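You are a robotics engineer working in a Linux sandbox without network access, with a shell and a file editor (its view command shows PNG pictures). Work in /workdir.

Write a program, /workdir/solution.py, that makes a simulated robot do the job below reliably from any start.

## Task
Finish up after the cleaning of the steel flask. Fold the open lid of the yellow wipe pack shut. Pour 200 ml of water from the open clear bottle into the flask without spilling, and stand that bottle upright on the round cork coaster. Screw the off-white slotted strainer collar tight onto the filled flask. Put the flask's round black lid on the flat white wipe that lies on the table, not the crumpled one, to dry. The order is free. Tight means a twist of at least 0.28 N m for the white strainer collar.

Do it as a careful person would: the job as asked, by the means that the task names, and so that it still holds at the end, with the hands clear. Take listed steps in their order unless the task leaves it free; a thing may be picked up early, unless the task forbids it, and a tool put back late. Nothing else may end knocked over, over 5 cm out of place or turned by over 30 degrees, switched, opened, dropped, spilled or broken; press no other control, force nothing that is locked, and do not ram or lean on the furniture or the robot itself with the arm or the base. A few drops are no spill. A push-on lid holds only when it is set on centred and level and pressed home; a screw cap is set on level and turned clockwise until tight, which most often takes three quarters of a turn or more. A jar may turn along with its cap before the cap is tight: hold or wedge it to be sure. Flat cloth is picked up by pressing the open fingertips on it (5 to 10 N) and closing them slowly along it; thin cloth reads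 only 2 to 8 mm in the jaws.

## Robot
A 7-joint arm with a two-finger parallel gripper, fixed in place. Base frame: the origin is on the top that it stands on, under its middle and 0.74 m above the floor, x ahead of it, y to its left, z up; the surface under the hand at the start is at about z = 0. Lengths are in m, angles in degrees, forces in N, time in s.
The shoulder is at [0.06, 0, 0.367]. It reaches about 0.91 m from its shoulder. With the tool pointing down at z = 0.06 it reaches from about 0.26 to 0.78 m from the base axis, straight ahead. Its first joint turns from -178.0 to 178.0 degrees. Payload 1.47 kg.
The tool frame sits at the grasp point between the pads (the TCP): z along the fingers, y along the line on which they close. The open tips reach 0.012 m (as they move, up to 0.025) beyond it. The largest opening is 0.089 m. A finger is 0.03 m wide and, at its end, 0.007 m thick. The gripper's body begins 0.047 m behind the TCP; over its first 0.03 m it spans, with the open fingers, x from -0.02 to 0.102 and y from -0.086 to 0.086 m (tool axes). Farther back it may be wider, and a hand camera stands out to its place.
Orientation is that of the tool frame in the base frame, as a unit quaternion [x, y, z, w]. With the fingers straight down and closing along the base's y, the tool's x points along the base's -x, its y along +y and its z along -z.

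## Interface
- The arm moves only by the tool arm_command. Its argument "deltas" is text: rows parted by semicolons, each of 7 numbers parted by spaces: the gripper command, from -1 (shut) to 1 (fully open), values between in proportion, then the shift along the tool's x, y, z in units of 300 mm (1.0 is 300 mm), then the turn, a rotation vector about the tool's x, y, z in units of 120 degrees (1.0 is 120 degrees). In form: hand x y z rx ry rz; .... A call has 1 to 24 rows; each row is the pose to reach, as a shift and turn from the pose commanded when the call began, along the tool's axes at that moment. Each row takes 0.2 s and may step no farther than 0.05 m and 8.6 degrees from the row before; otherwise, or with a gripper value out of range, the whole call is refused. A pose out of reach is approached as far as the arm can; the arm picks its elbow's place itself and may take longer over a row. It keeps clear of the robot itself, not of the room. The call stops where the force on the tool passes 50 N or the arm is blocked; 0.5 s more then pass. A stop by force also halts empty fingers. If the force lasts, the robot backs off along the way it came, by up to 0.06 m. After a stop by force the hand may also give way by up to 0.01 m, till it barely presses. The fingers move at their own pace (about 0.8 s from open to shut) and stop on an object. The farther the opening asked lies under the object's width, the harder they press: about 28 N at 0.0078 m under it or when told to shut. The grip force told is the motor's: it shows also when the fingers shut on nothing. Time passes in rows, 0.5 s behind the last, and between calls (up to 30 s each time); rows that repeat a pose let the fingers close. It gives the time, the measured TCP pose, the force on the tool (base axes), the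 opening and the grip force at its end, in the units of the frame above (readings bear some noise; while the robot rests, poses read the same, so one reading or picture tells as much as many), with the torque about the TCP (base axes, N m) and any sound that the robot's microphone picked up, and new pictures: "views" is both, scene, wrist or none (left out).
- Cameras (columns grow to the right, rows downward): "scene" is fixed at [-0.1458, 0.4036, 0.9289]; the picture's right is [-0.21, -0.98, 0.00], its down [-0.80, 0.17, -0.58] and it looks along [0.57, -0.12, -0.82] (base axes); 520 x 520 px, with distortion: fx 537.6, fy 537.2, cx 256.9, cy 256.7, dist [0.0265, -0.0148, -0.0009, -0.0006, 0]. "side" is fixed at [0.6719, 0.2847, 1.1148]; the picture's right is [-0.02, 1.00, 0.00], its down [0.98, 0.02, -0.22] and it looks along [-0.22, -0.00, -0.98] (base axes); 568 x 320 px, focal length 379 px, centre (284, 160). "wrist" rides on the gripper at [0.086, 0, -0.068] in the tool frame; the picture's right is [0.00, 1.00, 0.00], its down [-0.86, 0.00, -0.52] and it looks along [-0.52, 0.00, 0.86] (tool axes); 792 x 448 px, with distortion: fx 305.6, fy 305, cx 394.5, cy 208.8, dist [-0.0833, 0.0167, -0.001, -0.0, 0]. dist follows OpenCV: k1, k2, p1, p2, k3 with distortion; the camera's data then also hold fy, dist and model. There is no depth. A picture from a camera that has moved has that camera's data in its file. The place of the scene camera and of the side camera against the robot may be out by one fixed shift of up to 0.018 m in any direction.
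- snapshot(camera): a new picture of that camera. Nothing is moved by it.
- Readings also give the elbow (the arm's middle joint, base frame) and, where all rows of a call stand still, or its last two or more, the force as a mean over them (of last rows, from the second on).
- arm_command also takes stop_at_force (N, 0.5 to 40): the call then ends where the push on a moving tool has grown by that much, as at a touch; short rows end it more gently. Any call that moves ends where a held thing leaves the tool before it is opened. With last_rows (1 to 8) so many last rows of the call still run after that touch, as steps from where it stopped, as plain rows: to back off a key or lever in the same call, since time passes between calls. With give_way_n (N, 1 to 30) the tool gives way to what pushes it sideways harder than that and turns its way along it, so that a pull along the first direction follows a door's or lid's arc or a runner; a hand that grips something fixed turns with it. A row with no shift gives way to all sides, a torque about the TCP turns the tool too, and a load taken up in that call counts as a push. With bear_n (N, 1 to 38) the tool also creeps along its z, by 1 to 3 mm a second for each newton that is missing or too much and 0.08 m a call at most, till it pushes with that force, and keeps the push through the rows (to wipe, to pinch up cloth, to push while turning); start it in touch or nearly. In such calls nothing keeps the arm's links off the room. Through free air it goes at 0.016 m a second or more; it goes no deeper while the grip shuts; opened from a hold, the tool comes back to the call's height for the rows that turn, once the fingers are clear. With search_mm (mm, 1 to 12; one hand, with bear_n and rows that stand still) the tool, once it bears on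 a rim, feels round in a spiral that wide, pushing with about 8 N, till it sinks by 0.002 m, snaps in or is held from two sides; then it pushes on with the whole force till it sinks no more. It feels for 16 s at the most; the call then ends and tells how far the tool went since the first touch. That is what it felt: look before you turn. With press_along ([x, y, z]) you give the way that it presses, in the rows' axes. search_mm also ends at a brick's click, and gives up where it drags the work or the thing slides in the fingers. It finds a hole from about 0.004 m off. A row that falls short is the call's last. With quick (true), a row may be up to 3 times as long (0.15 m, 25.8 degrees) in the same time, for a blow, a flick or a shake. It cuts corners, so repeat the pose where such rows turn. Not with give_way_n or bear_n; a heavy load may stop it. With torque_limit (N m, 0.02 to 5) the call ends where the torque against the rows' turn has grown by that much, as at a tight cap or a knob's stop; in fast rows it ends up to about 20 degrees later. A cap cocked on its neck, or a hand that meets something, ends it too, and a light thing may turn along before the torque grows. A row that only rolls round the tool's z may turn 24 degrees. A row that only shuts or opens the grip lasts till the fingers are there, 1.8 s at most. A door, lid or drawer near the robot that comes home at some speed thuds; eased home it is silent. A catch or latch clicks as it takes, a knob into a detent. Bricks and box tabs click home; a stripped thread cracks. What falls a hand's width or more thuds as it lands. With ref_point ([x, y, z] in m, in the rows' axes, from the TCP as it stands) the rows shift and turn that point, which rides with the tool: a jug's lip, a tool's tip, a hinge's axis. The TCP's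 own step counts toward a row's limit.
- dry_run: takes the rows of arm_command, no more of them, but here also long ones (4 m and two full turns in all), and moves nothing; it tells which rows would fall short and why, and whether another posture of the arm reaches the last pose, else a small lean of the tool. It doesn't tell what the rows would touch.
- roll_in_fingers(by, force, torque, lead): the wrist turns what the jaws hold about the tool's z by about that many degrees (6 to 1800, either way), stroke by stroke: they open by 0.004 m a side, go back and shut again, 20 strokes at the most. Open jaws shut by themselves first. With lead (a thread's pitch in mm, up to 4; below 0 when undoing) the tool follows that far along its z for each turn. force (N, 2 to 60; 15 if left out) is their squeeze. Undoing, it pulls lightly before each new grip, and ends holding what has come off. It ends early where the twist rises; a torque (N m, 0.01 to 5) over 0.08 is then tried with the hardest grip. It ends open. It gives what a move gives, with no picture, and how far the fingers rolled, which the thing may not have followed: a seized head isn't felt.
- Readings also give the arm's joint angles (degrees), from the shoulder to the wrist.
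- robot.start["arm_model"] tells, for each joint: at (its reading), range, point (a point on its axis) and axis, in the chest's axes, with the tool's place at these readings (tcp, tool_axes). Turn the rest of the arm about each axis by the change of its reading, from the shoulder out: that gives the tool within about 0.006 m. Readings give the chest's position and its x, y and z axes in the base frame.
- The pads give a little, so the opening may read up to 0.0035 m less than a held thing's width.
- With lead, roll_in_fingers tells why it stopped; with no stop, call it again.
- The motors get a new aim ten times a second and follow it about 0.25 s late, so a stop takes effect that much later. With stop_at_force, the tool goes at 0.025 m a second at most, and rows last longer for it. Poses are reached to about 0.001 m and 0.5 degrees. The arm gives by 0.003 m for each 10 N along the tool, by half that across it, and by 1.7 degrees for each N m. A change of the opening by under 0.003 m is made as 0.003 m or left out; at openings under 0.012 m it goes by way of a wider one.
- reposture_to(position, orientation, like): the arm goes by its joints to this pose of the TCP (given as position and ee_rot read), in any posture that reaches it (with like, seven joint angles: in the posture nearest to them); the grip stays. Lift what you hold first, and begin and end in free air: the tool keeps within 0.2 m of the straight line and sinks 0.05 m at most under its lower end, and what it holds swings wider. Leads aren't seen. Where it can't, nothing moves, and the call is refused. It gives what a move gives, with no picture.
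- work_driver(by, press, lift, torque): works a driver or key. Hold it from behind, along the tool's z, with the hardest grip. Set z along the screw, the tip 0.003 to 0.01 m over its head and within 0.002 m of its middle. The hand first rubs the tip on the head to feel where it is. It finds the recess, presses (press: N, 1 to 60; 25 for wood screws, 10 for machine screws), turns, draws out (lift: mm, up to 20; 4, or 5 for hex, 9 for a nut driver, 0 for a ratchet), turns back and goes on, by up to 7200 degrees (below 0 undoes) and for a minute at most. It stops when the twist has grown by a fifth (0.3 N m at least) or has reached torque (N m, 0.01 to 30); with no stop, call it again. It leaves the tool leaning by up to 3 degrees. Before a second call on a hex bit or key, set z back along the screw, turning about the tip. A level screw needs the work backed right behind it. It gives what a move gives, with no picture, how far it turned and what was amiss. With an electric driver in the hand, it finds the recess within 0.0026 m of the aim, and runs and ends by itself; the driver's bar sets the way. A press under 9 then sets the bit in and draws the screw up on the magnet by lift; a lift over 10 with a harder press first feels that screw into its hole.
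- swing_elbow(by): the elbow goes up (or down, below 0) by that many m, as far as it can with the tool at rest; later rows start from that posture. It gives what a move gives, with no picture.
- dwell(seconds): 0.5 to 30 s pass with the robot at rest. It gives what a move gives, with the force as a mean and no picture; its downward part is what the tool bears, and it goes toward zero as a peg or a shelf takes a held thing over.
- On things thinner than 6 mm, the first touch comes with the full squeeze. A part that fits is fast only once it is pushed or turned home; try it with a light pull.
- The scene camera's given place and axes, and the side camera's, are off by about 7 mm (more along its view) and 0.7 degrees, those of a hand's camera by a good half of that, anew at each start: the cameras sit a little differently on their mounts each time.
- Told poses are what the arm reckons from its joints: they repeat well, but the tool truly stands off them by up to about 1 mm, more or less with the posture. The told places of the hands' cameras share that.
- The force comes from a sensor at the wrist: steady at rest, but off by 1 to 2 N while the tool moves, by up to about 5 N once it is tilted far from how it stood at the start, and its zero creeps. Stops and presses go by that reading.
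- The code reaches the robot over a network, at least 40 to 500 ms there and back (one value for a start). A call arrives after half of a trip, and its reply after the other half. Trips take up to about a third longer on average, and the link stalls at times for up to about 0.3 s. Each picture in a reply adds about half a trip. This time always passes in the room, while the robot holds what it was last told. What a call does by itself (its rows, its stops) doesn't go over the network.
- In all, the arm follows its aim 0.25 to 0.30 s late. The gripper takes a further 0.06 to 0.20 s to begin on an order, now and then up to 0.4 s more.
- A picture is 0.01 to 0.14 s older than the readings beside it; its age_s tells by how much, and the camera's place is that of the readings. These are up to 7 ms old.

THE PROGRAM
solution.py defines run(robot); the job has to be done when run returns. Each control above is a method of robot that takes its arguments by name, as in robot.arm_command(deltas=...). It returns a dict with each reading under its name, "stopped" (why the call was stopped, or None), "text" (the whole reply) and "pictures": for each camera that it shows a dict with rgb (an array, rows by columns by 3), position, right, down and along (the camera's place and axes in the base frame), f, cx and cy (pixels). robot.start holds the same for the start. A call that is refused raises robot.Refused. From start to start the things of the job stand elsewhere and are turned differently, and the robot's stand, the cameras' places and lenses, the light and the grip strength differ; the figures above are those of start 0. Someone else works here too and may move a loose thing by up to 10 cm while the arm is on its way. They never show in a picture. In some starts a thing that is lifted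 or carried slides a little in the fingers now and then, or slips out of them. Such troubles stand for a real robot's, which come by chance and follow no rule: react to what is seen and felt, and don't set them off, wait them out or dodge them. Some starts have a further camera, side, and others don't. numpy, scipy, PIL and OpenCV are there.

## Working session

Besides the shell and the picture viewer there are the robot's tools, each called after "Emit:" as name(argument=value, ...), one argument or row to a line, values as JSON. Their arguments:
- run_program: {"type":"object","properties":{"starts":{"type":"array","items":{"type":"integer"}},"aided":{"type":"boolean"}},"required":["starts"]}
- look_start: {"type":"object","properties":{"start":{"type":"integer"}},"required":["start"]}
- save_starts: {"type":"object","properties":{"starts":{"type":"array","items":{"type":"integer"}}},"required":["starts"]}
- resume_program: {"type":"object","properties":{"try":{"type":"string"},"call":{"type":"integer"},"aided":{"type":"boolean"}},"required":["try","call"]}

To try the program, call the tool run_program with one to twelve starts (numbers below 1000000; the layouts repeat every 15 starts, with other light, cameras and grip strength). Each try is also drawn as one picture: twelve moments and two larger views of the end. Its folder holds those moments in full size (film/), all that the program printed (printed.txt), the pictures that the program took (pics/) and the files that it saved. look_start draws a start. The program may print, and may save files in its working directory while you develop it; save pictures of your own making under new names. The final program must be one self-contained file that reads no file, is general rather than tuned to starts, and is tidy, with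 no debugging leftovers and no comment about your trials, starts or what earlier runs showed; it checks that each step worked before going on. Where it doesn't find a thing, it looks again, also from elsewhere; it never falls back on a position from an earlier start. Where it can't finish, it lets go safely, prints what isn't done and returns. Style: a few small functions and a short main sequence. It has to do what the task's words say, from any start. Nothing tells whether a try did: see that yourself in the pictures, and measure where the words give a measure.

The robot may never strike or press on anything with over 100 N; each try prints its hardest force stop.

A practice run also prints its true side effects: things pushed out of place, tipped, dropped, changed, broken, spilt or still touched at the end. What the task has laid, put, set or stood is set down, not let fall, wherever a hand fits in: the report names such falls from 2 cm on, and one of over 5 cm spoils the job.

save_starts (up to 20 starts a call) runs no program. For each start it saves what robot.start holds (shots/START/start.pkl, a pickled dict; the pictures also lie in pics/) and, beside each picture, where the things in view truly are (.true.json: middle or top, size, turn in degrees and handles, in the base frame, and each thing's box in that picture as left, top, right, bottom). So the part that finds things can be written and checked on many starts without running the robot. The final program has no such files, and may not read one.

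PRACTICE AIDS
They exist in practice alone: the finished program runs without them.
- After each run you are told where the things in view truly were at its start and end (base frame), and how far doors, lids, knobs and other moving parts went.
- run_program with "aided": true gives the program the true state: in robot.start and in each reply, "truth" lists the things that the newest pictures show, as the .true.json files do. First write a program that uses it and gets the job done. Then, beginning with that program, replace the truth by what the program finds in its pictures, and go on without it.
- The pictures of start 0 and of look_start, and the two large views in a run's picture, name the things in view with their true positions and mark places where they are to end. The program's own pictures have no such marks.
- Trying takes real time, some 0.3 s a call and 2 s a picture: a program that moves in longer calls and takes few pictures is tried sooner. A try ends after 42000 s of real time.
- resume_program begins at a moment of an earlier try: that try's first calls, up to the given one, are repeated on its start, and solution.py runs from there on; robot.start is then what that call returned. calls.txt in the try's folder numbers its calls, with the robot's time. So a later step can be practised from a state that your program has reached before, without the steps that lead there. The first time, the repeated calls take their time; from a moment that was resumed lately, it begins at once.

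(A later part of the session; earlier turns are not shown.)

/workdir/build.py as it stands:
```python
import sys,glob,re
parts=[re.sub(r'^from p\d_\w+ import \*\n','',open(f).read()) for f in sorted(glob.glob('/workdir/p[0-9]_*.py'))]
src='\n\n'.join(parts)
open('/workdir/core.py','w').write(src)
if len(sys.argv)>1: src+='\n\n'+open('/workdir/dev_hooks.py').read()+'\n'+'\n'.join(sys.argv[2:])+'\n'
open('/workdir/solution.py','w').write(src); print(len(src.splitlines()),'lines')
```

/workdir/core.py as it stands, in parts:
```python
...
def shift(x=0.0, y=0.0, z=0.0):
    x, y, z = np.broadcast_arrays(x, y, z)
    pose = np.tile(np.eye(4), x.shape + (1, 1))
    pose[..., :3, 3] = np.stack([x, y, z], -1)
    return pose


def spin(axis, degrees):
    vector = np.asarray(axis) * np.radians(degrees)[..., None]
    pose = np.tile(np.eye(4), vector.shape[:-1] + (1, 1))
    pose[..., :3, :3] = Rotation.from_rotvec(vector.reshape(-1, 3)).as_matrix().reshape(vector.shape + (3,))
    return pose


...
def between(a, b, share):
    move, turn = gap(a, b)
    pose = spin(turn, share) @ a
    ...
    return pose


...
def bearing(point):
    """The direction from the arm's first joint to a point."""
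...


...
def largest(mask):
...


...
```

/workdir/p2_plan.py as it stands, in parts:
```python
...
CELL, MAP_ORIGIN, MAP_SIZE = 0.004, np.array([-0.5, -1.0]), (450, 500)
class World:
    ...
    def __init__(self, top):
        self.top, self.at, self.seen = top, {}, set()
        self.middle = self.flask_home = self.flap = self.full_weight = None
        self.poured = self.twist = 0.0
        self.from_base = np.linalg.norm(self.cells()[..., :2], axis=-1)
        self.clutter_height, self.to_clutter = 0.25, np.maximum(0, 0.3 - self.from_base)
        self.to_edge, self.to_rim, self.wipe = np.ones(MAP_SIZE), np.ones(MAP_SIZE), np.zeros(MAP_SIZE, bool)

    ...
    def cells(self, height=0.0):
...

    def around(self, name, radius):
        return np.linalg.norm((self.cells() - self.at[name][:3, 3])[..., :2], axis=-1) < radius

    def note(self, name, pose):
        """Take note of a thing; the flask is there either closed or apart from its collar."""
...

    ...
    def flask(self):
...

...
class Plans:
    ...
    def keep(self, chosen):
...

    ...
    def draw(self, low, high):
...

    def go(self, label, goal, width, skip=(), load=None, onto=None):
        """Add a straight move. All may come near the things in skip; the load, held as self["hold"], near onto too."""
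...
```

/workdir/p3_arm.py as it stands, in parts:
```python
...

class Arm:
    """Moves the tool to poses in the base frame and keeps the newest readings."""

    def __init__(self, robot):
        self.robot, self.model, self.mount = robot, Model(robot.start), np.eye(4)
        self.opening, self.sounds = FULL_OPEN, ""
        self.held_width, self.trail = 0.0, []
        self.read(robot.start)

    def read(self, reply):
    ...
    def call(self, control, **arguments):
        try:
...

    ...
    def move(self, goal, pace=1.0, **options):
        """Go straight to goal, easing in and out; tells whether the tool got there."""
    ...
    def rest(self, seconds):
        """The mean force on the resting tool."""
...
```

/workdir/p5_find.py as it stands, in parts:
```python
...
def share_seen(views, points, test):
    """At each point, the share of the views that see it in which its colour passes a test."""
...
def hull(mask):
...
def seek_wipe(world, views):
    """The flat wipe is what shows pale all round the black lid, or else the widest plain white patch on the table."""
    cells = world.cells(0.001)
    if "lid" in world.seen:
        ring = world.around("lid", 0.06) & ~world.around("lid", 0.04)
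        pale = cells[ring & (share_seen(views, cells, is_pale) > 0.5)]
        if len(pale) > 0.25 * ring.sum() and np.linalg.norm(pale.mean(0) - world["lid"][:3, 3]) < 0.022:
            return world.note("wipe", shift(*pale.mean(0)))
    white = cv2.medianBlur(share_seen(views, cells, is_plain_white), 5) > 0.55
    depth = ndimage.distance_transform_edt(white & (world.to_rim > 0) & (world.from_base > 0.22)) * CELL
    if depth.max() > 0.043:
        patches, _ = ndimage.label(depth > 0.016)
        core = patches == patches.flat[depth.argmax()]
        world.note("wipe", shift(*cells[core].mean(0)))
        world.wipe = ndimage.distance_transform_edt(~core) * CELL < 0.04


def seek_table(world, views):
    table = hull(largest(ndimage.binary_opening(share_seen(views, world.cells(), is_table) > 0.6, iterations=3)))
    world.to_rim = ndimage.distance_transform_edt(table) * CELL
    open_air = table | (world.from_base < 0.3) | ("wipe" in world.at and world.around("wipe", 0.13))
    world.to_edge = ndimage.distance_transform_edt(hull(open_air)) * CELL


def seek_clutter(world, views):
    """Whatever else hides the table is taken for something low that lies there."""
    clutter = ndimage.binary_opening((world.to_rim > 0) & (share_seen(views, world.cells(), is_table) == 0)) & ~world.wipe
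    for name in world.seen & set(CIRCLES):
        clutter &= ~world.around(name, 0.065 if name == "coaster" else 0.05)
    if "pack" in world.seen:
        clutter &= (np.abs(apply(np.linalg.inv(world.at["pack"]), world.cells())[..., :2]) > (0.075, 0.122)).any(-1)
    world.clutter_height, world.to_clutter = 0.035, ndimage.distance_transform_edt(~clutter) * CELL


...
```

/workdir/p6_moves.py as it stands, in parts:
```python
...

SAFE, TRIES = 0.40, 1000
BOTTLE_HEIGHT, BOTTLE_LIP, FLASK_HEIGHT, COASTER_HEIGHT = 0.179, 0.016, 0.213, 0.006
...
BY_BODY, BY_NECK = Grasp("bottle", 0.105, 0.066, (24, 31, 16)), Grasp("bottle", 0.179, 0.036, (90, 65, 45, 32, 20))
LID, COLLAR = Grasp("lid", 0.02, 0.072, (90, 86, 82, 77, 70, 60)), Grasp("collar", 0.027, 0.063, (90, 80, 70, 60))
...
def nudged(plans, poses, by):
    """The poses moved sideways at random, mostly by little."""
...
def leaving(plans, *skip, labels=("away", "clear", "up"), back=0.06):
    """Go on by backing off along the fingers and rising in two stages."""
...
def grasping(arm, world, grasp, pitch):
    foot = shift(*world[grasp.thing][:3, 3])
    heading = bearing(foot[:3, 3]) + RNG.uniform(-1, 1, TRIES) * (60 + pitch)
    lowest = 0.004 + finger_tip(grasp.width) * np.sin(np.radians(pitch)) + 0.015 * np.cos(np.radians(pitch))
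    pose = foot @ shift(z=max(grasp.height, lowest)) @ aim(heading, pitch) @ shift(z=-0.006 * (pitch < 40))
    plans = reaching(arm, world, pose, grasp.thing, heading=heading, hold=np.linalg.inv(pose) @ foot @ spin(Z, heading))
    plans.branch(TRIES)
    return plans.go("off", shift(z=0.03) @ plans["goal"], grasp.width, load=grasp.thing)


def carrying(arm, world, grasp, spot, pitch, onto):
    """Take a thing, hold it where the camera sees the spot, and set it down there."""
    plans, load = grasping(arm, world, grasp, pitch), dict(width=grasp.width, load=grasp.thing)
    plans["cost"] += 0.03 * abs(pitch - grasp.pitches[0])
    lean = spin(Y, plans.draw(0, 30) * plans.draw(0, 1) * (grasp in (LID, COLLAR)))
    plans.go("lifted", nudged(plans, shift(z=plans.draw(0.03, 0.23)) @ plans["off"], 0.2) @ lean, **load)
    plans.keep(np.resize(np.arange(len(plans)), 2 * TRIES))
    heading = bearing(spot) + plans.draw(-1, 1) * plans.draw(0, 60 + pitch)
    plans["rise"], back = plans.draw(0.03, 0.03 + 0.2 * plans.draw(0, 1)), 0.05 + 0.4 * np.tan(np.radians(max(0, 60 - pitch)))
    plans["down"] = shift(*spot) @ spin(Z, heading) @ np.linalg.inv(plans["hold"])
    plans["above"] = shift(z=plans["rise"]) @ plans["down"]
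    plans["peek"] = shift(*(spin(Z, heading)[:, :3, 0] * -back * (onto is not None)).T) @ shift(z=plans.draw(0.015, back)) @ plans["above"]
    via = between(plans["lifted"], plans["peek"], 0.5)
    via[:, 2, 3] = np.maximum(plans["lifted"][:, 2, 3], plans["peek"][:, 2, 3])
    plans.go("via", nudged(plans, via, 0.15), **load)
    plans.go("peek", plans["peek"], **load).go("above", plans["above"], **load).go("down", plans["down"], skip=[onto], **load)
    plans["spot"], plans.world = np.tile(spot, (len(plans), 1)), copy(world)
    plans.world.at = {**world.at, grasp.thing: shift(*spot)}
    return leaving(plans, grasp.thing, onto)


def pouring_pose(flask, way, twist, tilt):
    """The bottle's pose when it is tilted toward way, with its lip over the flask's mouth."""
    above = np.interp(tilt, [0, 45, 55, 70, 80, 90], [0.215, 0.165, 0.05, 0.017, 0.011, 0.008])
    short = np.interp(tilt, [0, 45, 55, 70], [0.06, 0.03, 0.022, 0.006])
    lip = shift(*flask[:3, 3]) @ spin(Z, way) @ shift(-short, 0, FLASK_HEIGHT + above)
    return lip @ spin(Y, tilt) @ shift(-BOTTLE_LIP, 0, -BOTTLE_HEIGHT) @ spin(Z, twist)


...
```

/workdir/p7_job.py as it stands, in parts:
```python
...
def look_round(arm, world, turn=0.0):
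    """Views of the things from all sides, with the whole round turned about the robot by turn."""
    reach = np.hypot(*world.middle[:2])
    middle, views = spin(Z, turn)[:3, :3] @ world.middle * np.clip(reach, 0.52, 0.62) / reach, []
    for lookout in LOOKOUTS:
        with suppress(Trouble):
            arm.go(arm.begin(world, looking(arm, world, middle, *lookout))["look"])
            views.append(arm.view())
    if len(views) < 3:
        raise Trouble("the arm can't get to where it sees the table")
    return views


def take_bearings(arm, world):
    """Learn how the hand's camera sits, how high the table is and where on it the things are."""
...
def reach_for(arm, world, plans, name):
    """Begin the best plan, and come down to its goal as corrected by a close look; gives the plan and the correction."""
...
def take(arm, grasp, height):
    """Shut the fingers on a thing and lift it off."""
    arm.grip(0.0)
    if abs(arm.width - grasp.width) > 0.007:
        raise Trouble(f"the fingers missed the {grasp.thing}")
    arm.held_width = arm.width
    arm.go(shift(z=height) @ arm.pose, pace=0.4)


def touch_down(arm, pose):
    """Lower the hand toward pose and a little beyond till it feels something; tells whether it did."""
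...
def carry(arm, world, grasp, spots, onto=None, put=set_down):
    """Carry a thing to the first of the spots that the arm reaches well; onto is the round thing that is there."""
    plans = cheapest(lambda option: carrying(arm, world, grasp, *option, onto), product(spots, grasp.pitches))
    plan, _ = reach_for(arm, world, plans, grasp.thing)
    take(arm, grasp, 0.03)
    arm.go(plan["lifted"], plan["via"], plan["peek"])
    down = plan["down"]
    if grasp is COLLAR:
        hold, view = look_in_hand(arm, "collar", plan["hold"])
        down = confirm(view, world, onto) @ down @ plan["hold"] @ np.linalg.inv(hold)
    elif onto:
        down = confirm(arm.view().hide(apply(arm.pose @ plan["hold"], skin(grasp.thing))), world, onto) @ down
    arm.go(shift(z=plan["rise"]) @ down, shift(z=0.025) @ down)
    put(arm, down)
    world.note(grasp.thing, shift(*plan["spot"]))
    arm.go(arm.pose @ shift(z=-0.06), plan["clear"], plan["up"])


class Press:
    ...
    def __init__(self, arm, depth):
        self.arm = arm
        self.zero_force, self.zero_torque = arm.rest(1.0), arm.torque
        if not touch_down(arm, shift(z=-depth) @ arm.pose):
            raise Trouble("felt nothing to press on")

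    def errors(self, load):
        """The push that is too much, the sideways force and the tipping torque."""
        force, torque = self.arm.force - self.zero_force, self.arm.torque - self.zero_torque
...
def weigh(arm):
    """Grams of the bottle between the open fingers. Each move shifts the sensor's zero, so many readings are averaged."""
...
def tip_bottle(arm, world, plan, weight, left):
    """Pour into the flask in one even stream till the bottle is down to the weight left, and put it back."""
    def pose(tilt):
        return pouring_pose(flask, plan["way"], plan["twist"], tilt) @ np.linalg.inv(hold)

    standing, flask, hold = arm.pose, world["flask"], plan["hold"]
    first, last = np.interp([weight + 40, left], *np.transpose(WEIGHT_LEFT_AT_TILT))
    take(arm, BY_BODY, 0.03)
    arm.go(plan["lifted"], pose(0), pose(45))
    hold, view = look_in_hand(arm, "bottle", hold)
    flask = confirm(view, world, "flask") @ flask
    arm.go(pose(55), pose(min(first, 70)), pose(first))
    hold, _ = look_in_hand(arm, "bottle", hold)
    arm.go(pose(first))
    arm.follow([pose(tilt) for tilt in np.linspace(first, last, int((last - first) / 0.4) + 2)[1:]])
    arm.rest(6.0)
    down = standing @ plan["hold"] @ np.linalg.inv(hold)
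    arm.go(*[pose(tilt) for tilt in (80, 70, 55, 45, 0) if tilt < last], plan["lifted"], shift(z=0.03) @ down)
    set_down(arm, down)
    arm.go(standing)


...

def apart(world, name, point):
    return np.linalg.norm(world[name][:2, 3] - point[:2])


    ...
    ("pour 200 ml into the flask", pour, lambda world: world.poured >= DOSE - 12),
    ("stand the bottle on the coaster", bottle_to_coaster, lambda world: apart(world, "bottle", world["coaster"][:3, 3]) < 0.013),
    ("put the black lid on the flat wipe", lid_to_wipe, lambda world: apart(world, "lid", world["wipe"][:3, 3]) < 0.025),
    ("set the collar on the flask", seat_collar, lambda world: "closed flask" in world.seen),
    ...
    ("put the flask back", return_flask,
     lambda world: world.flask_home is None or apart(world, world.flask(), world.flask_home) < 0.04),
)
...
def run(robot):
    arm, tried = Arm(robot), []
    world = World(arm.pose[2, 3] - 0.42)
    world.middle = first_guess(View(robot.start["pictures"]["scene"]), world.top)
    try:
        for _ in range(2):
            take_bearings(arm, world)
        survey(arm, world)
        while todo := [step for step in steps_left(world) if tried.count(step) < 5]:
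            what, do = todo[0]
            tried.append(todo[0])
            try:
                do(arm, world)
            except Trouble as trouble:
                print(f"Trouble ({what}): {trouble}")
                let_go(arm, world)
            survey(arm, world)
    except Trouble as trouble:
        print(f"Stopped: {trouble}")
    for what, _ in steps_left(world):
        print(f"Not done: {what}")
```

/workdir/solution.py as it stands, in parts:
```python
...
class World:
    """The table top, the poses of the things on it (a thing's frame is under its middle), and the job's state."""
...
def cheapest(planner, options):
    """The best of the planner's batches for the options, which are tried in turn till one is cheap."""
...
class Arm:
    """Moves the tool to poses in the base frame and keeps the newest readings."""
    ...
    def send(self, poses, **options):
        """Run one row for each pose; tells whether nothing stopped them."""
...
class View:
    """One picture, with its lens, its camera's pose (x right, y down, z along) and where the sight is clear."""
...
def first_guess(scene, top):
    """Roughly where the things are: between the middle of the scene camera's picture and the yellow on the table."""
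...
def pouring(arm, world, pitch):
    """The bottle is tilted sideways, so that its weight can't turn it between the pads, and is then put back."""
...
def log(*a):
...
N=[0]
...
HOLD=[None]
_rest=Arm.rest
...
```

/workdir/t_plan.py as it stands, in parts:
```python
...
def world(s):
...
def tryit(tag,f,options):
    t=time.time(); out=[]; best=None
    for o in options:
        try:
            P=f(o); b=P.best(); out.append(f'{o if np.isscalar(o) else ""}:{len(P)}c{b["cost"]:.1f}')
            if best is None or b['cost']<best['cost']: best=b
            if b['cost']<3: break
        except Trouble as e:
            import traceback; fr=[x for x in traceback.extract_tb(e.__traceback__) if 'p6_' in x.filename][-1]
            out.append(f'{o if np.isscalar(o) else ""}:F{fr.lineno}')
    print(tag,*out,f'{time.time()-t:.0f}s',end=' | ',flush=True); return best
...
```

```bash
cd /workdir && python3 - <<'E'
def sub(f,a,b,n=1):
    s=open(f).read(); assert s.count(a)>=1,(f,a); open(f,'w').write(s.replace(a,b) if n==0 else s.replace(a,b,n))
# open air
sub('p5_find.py','''def seek_table(world, views):
    table = hull(largest(ndimage.binary_opening(share_seen(views, world.cells(), is_table) > 0.6, iterations=3)))
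    world.to_rim = ndimage.distance_transform_edt(table) * CELL
    open_air = table | (world.from_base < 0.3) | ("wipe" in world.at and world.around("wipe", 0.13))
    world.to_edge = ndimage.distance_transform_edt(hull(open_air)) * CELL
''','''def keep_within(world, area):
    """The arm is to stay over this area and round its own base, as there may be walls beyond."""
    world.to_edge = ndimage.distance_transform_edt(hull(area | (world.from_base < 0.3))) * CELL


def seek_table(world, views):
    table = hull(largest(ndimage.binary_opening(share_seen(views, world.cells(), is_table) > 0.6, iterations=3)))
    world.to_rim = ndimage.distance_transform_edt(table) * CELL
    keep_within(world, table | ("wipe" in world.at and world.around(world.at["wipe"][:3, 3], 0.13)))
''')
sub('p2_plan.py','''    def around(self, name, radius):
        return np.linalg.norm((self.cells() - self.at[name][:3, 3])[..., :2], axis=-1) < radius
''','''    def around(self, point, radius):
        return np.linalg.norm((self.cells() - point)[..., :2], axis=-1) < radius
''')
sub('p5_find.py','ring = world.around("lid", 0.06) & ~world.around("lid", 0.04)','ring = world.around(world["lid"][:3, 3], 0.06) & ~world.around(world["lid"][:3, 3], 0.04)')
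sub('p5_find.py','~world.around(name, 0.065','~world.around(world[name][:3, 3], 0.065')
sub('p2_plan.py','self.top, self.at, self.seen = top, {}, set()','self.top, self.at, self.seen, self.laid = top, {}, set(), set()')
sub('p7_job.py','''    try:
        for _ in range(2):
            take_bearings(arm, world)
''','''    keep_within(world, world.around(world.middle, 0.35))
    try:
        with suppress(Trouble):
            arm.call("swing_elbow", by=0.15)
        for _ in range(2):
            take_bearings(arm, world)
''')
# low, slow carrying
sub('p6_moves.py','''    return plans.go("off", shift(z=0.03) @ plans["goal"], grasp.width, load=grasp.thing)''','''    return plans.go("off", shift(z=CLEARANCE) @ plans["goal"], grasp.width, load=grasp.thing)''')
sub('p6_moves.py','SAFE, TRIES = 0.40, 1000','SAFE, CLEARANCE, TRIES = 0.40, 0.022, 1000')
s=open('p6_moves.py').read()
a=s.index('def carrying('); b=s.index('def pouring_pose')
s=s[:a]+'''def carrying(arm, world, grasp, spot, pitch, onto):
    """Take a thing, hold it where the camera sees the spot, and set it down there; the lower it is carried the better."""
    plans, load = grasping(arm, world, grasp, pitch), dict(width=grasp.width, load=grasp.thing)
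    plans["cost"] += 0.03 * abs(pitch - grasp.pitches[0])
    lean = spin(Y, plans.draw(0, 30) * plans.draw(0, 1) * (grasp in (LID, COLLAR)))
    plans.go("lifted", nudged(plans, shift(z=plans.draw(-0.12, 0.24).clip(0)) @ plans["off"], 0.2) @ lean, **load)
    plans.keep(np.resize(np.arange(len(plans)), 2 * TRIES))
    heading = bearing(spot) + plans.draw(-1, 1) * plans.draw(0, 60 + pitch)
    plans["rise"] = CLEARANCE + plans.draw(-0.15, 0.2).clip(0) * plans.draw(0, 1)
    plans["down"] = shift(*spot) @ spin(Z, heading) @ np.linalg.inv(plans["hold"])
    plans["above"] = shift(z=plans["rise"]) @ plans["down"]
    back = (0.05 + 0.4 * np.tan(np.radians(max(0, 60 - pitch)))) * (onto is not None)
    plans["peek"] = shift(*(spin(Z, heading)[:, :3, 0] * -back).T) @ shift(z=plans.draw(-back, back).clip(0.025 * (grasp is COLLAR))) @ plans["above"]
    via = between(plans["lifted"], plans["peek"], 0.5)
    via[:, 2, 3] = np.maximum(plans["lifted"][:, 2, 3], plans["peek"][:, 2, 3])
    plans["cost"] += 15 * (via[:, 2, 3] - plans["down"][:, 2, 3] - CLEARANCE)
    plans.go("via", nudged(plans, via, 0.25), **load)
    plans.go("peek", plans["peek"], **load).go("above", plans["above"], **load).go("down", plans["down"], skip=[onto], **load)
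    plans["spot"], plans.world = np.tile(spot, (len(plans), 1)), copy(world)
    plans.world.at = {**world.at, grasp.thing: shift(*spot)}
    return leaving(plans, grasp.thing, onto)


'''+s[b:]
open('p6_moves.py','w').write(s)
sub('p7_job.py','''    take(arm, grasp, 0.03)
    arm.go(plan["lifted"], plan["via"], plan["peek"])
''','''    take(arm, grasp, CLEARANCE)
    arm.go(plan["lifted"], plan["via"], plan["peek"], pace=GENTLY)
''')
sub('p7_job.py','''    arm.go(shift(z=plan["rise"]) @ down, shift(z=0.025) @ down)
    put(arm, down)
    world.note(grasp.thing, shift(*plan["spot"]))
''','''    arm.go(shift(z=plan["rise"]) @ down, shift(z=CLEARANCE) @ down, pace=GENTLY)
    put(arm, down)
    world.note(grasp.thing, shift(*plan["spot"]))
    world.laid.add(grasp.thing)
''')
sub('p7_job.py','arm.go(shift(z=height) @ arm.pose, pace=0.4)','arm.go(shift(z=height) @ arm.pose, pace=GENTLY)')
sub('p7_job.py','take(arm, BY_BODY, 0.03)','take(arm, BY_BODY, CLEARANCE)')
sub('p3_arm.py','class Arm:','GENTLY = 0.4\n\n\nclass Arm:')
sub('p7_job.py','''    with suppress(Trouble):
        if arm.trail and 0 < arm.held_width < arm.width + 0.006:
            for pose in arm.trail[:0:-1]:
                arm.move(pose)
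            touch_down(arm, arm.trail[0])
''','''    arm.rest(1.0)
    with suppress(Trouble):
        if arm.trail and arm.held_width and arm.width > 0.02:
            if all(arm.move(pose, GENTLY, stop_at_force=12) for pose in arm.trail[:0:-1]):
                touch_down(arm, arm.trail[0])
''')
sub('p7_job.py','''def apart(world, name, point):
    return np.linalg.norm(world[name][:2, 3] - point[:2])
''','''def laid_at(world, name, point, tolerance):
    return name in world.laid and np.linalg.norm(world[name][:2, 3] - point[:2]) < tolerance
''')
sub('p7_job.py','apart(world, "bottle", world["coaster"][:3, 3]) < 0.013','laid_at(world, "bottle", world["coaster"][:3, 3], 0.013)')
sub('p7_job.py','apart(world, "lid", world["wipe"][:3, 3]) < 0.025','laid_at(world, "lid", world["wipe"][:3, 3], 0.025)')
sub('p7_job.py','apart(world, world.flask(), world.flask_home) < 0.04','np.linalg.norm(world[world.flask()][:3, 3] - world.flask_home) < 0.04')
s=open('t_plan.py').read()
s=s.replace('''c{b["cost"]:.1f}')''','''c{b["cost"]:.1f}'+(f'h{(b["via"]-b["down"])[2,3]:.2f}' if "via" in b else ''))''').replace("if b['cost']<3: break","if b['cost']<2.5+.5*len([x for x in out if 'F' not in x]): break")
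open('t_plan.py','w').write(s)
E
(python3 t_plan.py 0 1 2 3 4 5 6 7 > v/plan_a.txt 2>&1 &) ; timeout 578 python3 t_plan.py 8 9 10 11 12 13 14 > v/plan_b.txt 2>&1; cat v/plan_a.txt v/plan_b.txt | sed 's/fold.*| coaster/coaster/; s/screw.*//'
```

```text
0: coaster 90:303c1.8h0.07 7s | lid 90:F90 86:445c5.9h0.02 82:466c4.8h0.02 77:477c3.6h0.02 22s | collar 90:480c5.3h0.07 80:448c3.4h0.06 12s | 
1: coaster 90:F90 65:F90 45:478c4.1h0.05 32:457c6.2h0.18 20:F90 35s | lid 90:450c1.9h0.02 6s | collar 90:461c3.5h0.08 80:480c3.9h0.07 70:489c3.2h0.06 8s | 
2: coaster 90:F90 65:F90 45:F90 32:F90 20:477c5.2h0.12 33s | lid 90:436c1.5h0.02 7s | collar 90:F56 80:456c7.3h0.05 70:409c6.7h0.07 60:266c6.5h0.09 7s | 
3: coaster 90:431c1.3h0.07 8s | lid 90:F56 86:438c10.7h0.18 82:437c9.5h0.02 77:F56 70:F56 60:F56 7s | collar 90:493c1.3h0.07 7s | 
4: coaster 90:327c2.3h0.05 6s | lid 90:F56 86:423c6.9h0.05 82:454c6.6h0.07 77:437c5.6h0.02 70:426c4.0h0.02 16s | collar 90:F56 80:469c4.7h0.06 70:438c4.7h0.07 60:437c4.4h0.06 17s | 
5: coaster 90:112c7.5h0.14 65:246c2.9h0.08 13s | lid 90:F90 86:444c7.1h0.02 82:444c7.1h0.03 77:435c7.2h0.02 70:432c5.4h0.02 60:471c5.8h0.05 20s | collar 90:495c1.6h0.06 7s | 
6: coaster 90:F90 65:F90 45:461c3.6h0.07 32:472c6.9h0.26 20:488c8.9h0.34 32s | lid 90:461c2.5h0.02 6s | collar 90:456c4.5h0.05 80:473c4.9h0.05 70:488c4.5h0.05 60:483c4.1h0.05 10s | 
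7: coaster 90:F90 65:F90 45:F90 32:455c7.8h0.17 20:F47 39s | lid 90:474c2.0h0.02 6s | MOVE :433c1.3h0.06 7s | [-0.16 -0.1 ] collar 90:460c4.4h0.05 80:469c3.3h0.07 5s | 
9: coaster 90:F90 65:F90 45:F90 32:467c3.6h0.05 20:469c3.7h0.07 34s | lid 90:295c1.4h0.02 5s | collar 90:383c5.9h0.06 80:347c4.7h0.06 70:309c3.9h0.05 8s | 
10: coaster 90:F90 65:F90 45:459c3.3h0.07 32:470c6.3h0.25 20:F90 31s | lid 90:469c1.3h0.02 7s | collar 90:F47 80:468c3.0h0.05 6s | 
11: coaster 90:335c1.9h0.08 7s | lid 90:392c3.8h0.02 86:427c5.1h0.02 82:453c4.9h0.02 77:448c3.9h0.02 18s | collar 90:489c5.8h0.06 80:486c3.5h0.07 70:474c3.3h0.07 18s | 
12: coaster 90:369c1.3h0.06 6s | lid 90:F90 86:453c5.7h0.02 82:459c4.9h0.04 77:475c4.0h0.03 70:471c2.6h0.02 29s | collar 90:481c4.4h0.07 80:442c2.7h0.07 13s | 
13: coaster 90:168c3.4h0.12 65:237c3.0h0.07 13s | lid 90:F56 86:434c6.5h0.09 82:415c6.3h0.08 77:414c4.4h0.02 70:376c4.5h0.02 14s | collar 90:497c1.3h0.07 6s | 
14: coaster 90:309c2.2h0.12 6s | lid 90:F90 86:F90 82:F90 77:436c4.4h0.05 70:423c3.8h0.08 60:432c5.0h0.12 21s | collar 90:498c1.4h0.06 6s | 
```

```bash
cd /workdir && python3 - <<'E'
def sub(f,a,b,n=1):
    s=open(f).read(); assert s.count(a)>=1,(f,a); open(f,'w').write(s.replace(a,b) if n==0 else s.replace(a,b,n))
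sub('p7_job.py','''            if all(arm.move(pose, GENTLY, stop_at_force=12) for pose in arm.trail[:0:-1]):
                touch_down(arm, arm.trail[0])
''','''            for pose in arm.trail[:0:-1]:
                arm.move(pose, GENTLY, stop_at_force=12)
            touch_down(arm, arm.trail[0])
''')
E
cat > dev_exp.py <<'E'
_pp=pouring_pose
def pouring_pose(flask,way,twist,tilt):
    return shift(*np.moveaxis(spin(Z,way)[...,:3,0]*-0.085,-1,0))@_pp(flask,way,twist,tilt)
READ=[]
def true_bottle(arm):
    r=arm.robot.snapshot(camera='wrist'); N[0]+=1
    return next((t for t in r.get('truth',[]) if t['name']=='water bottle'),{})
PLAN=[None]
def rest(arm,seconds):
    r=_rest(arm,seconds); READ.append((arm.reply['t'],r[2],arm.held_width>0))
    if seconds==6.0:
        log('  pour end: tilt by hold %.2f by plan %.2f'%tuple(np.degrees(np.arccos((arm.pose@h)[2,2])) for h in (HOLD[0],PLAN[0]['hold'])),'T',arm.torque,true_bottle(arm).get('tilt'))
        p=arm.pose; axis=spin(Z,PLAN[0]['way'])[:3,1]
        for k in range(1,9):
            g=spin(axis,-0.2*k)@p; g[:3,3]=p[:3,3]; arm.send([g]); t=true_bottle(arm)
            log('  back %.2f'%np.degrees(np.arccos((arm.pose@HOLD[0])[2,2])),t.get('tilt'),t.get('foot_top_z'))
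    return r
Arm.rest=rest
def pour(arm,world):
    plans = cheapest(lambda pitch: pouring(arm, world, pitch), BY_BODY.pitches)
    plan, _ = reach_for(arm, world, plans, "bottle"); PLAN[0]=plan
    w=np.mean([weigh(arm),weigh(arm)]); world.full_weight=w
    tip_bottle(arm,world,plan,w,w-200)
    w1=np.mean([weigh(arm),weigh(arm)]); world.poured=w-w1
    arm.go(arm.pose @ shift(z=-0.06), plan["clear"], plan["up"])
    pickle.dump(READ,open('read.pkl','wb')); print('poured %.1f of %.1f'%(world.poured,w))
def run(robot):
    arm=Arm(robot); world = World(arm.pose[2, 3] - 0.42)
    world.middle = first_guess(View(robot.start["pictures"]["scene"]), world.top)
    keep_within(world, world.around(world.middle, 0.35))
    with suppress(Trouble):
        arm.call("swing_elbow", by=0.15)
    log('elbow',robot.start['joint angles'],'->',np.degrees(arm.q).round())
    for _ in range(2): take_bearings(arm, world)
    pour(arm,world)
E
python3 build.py dev "$(cat dev_exp.py)"; cp solution.py /tmp/s_test.py; cd /tmp && python3 -c "import s_test; print('ok')"; cd /workdir
```

```text
1458 lines
ok
```

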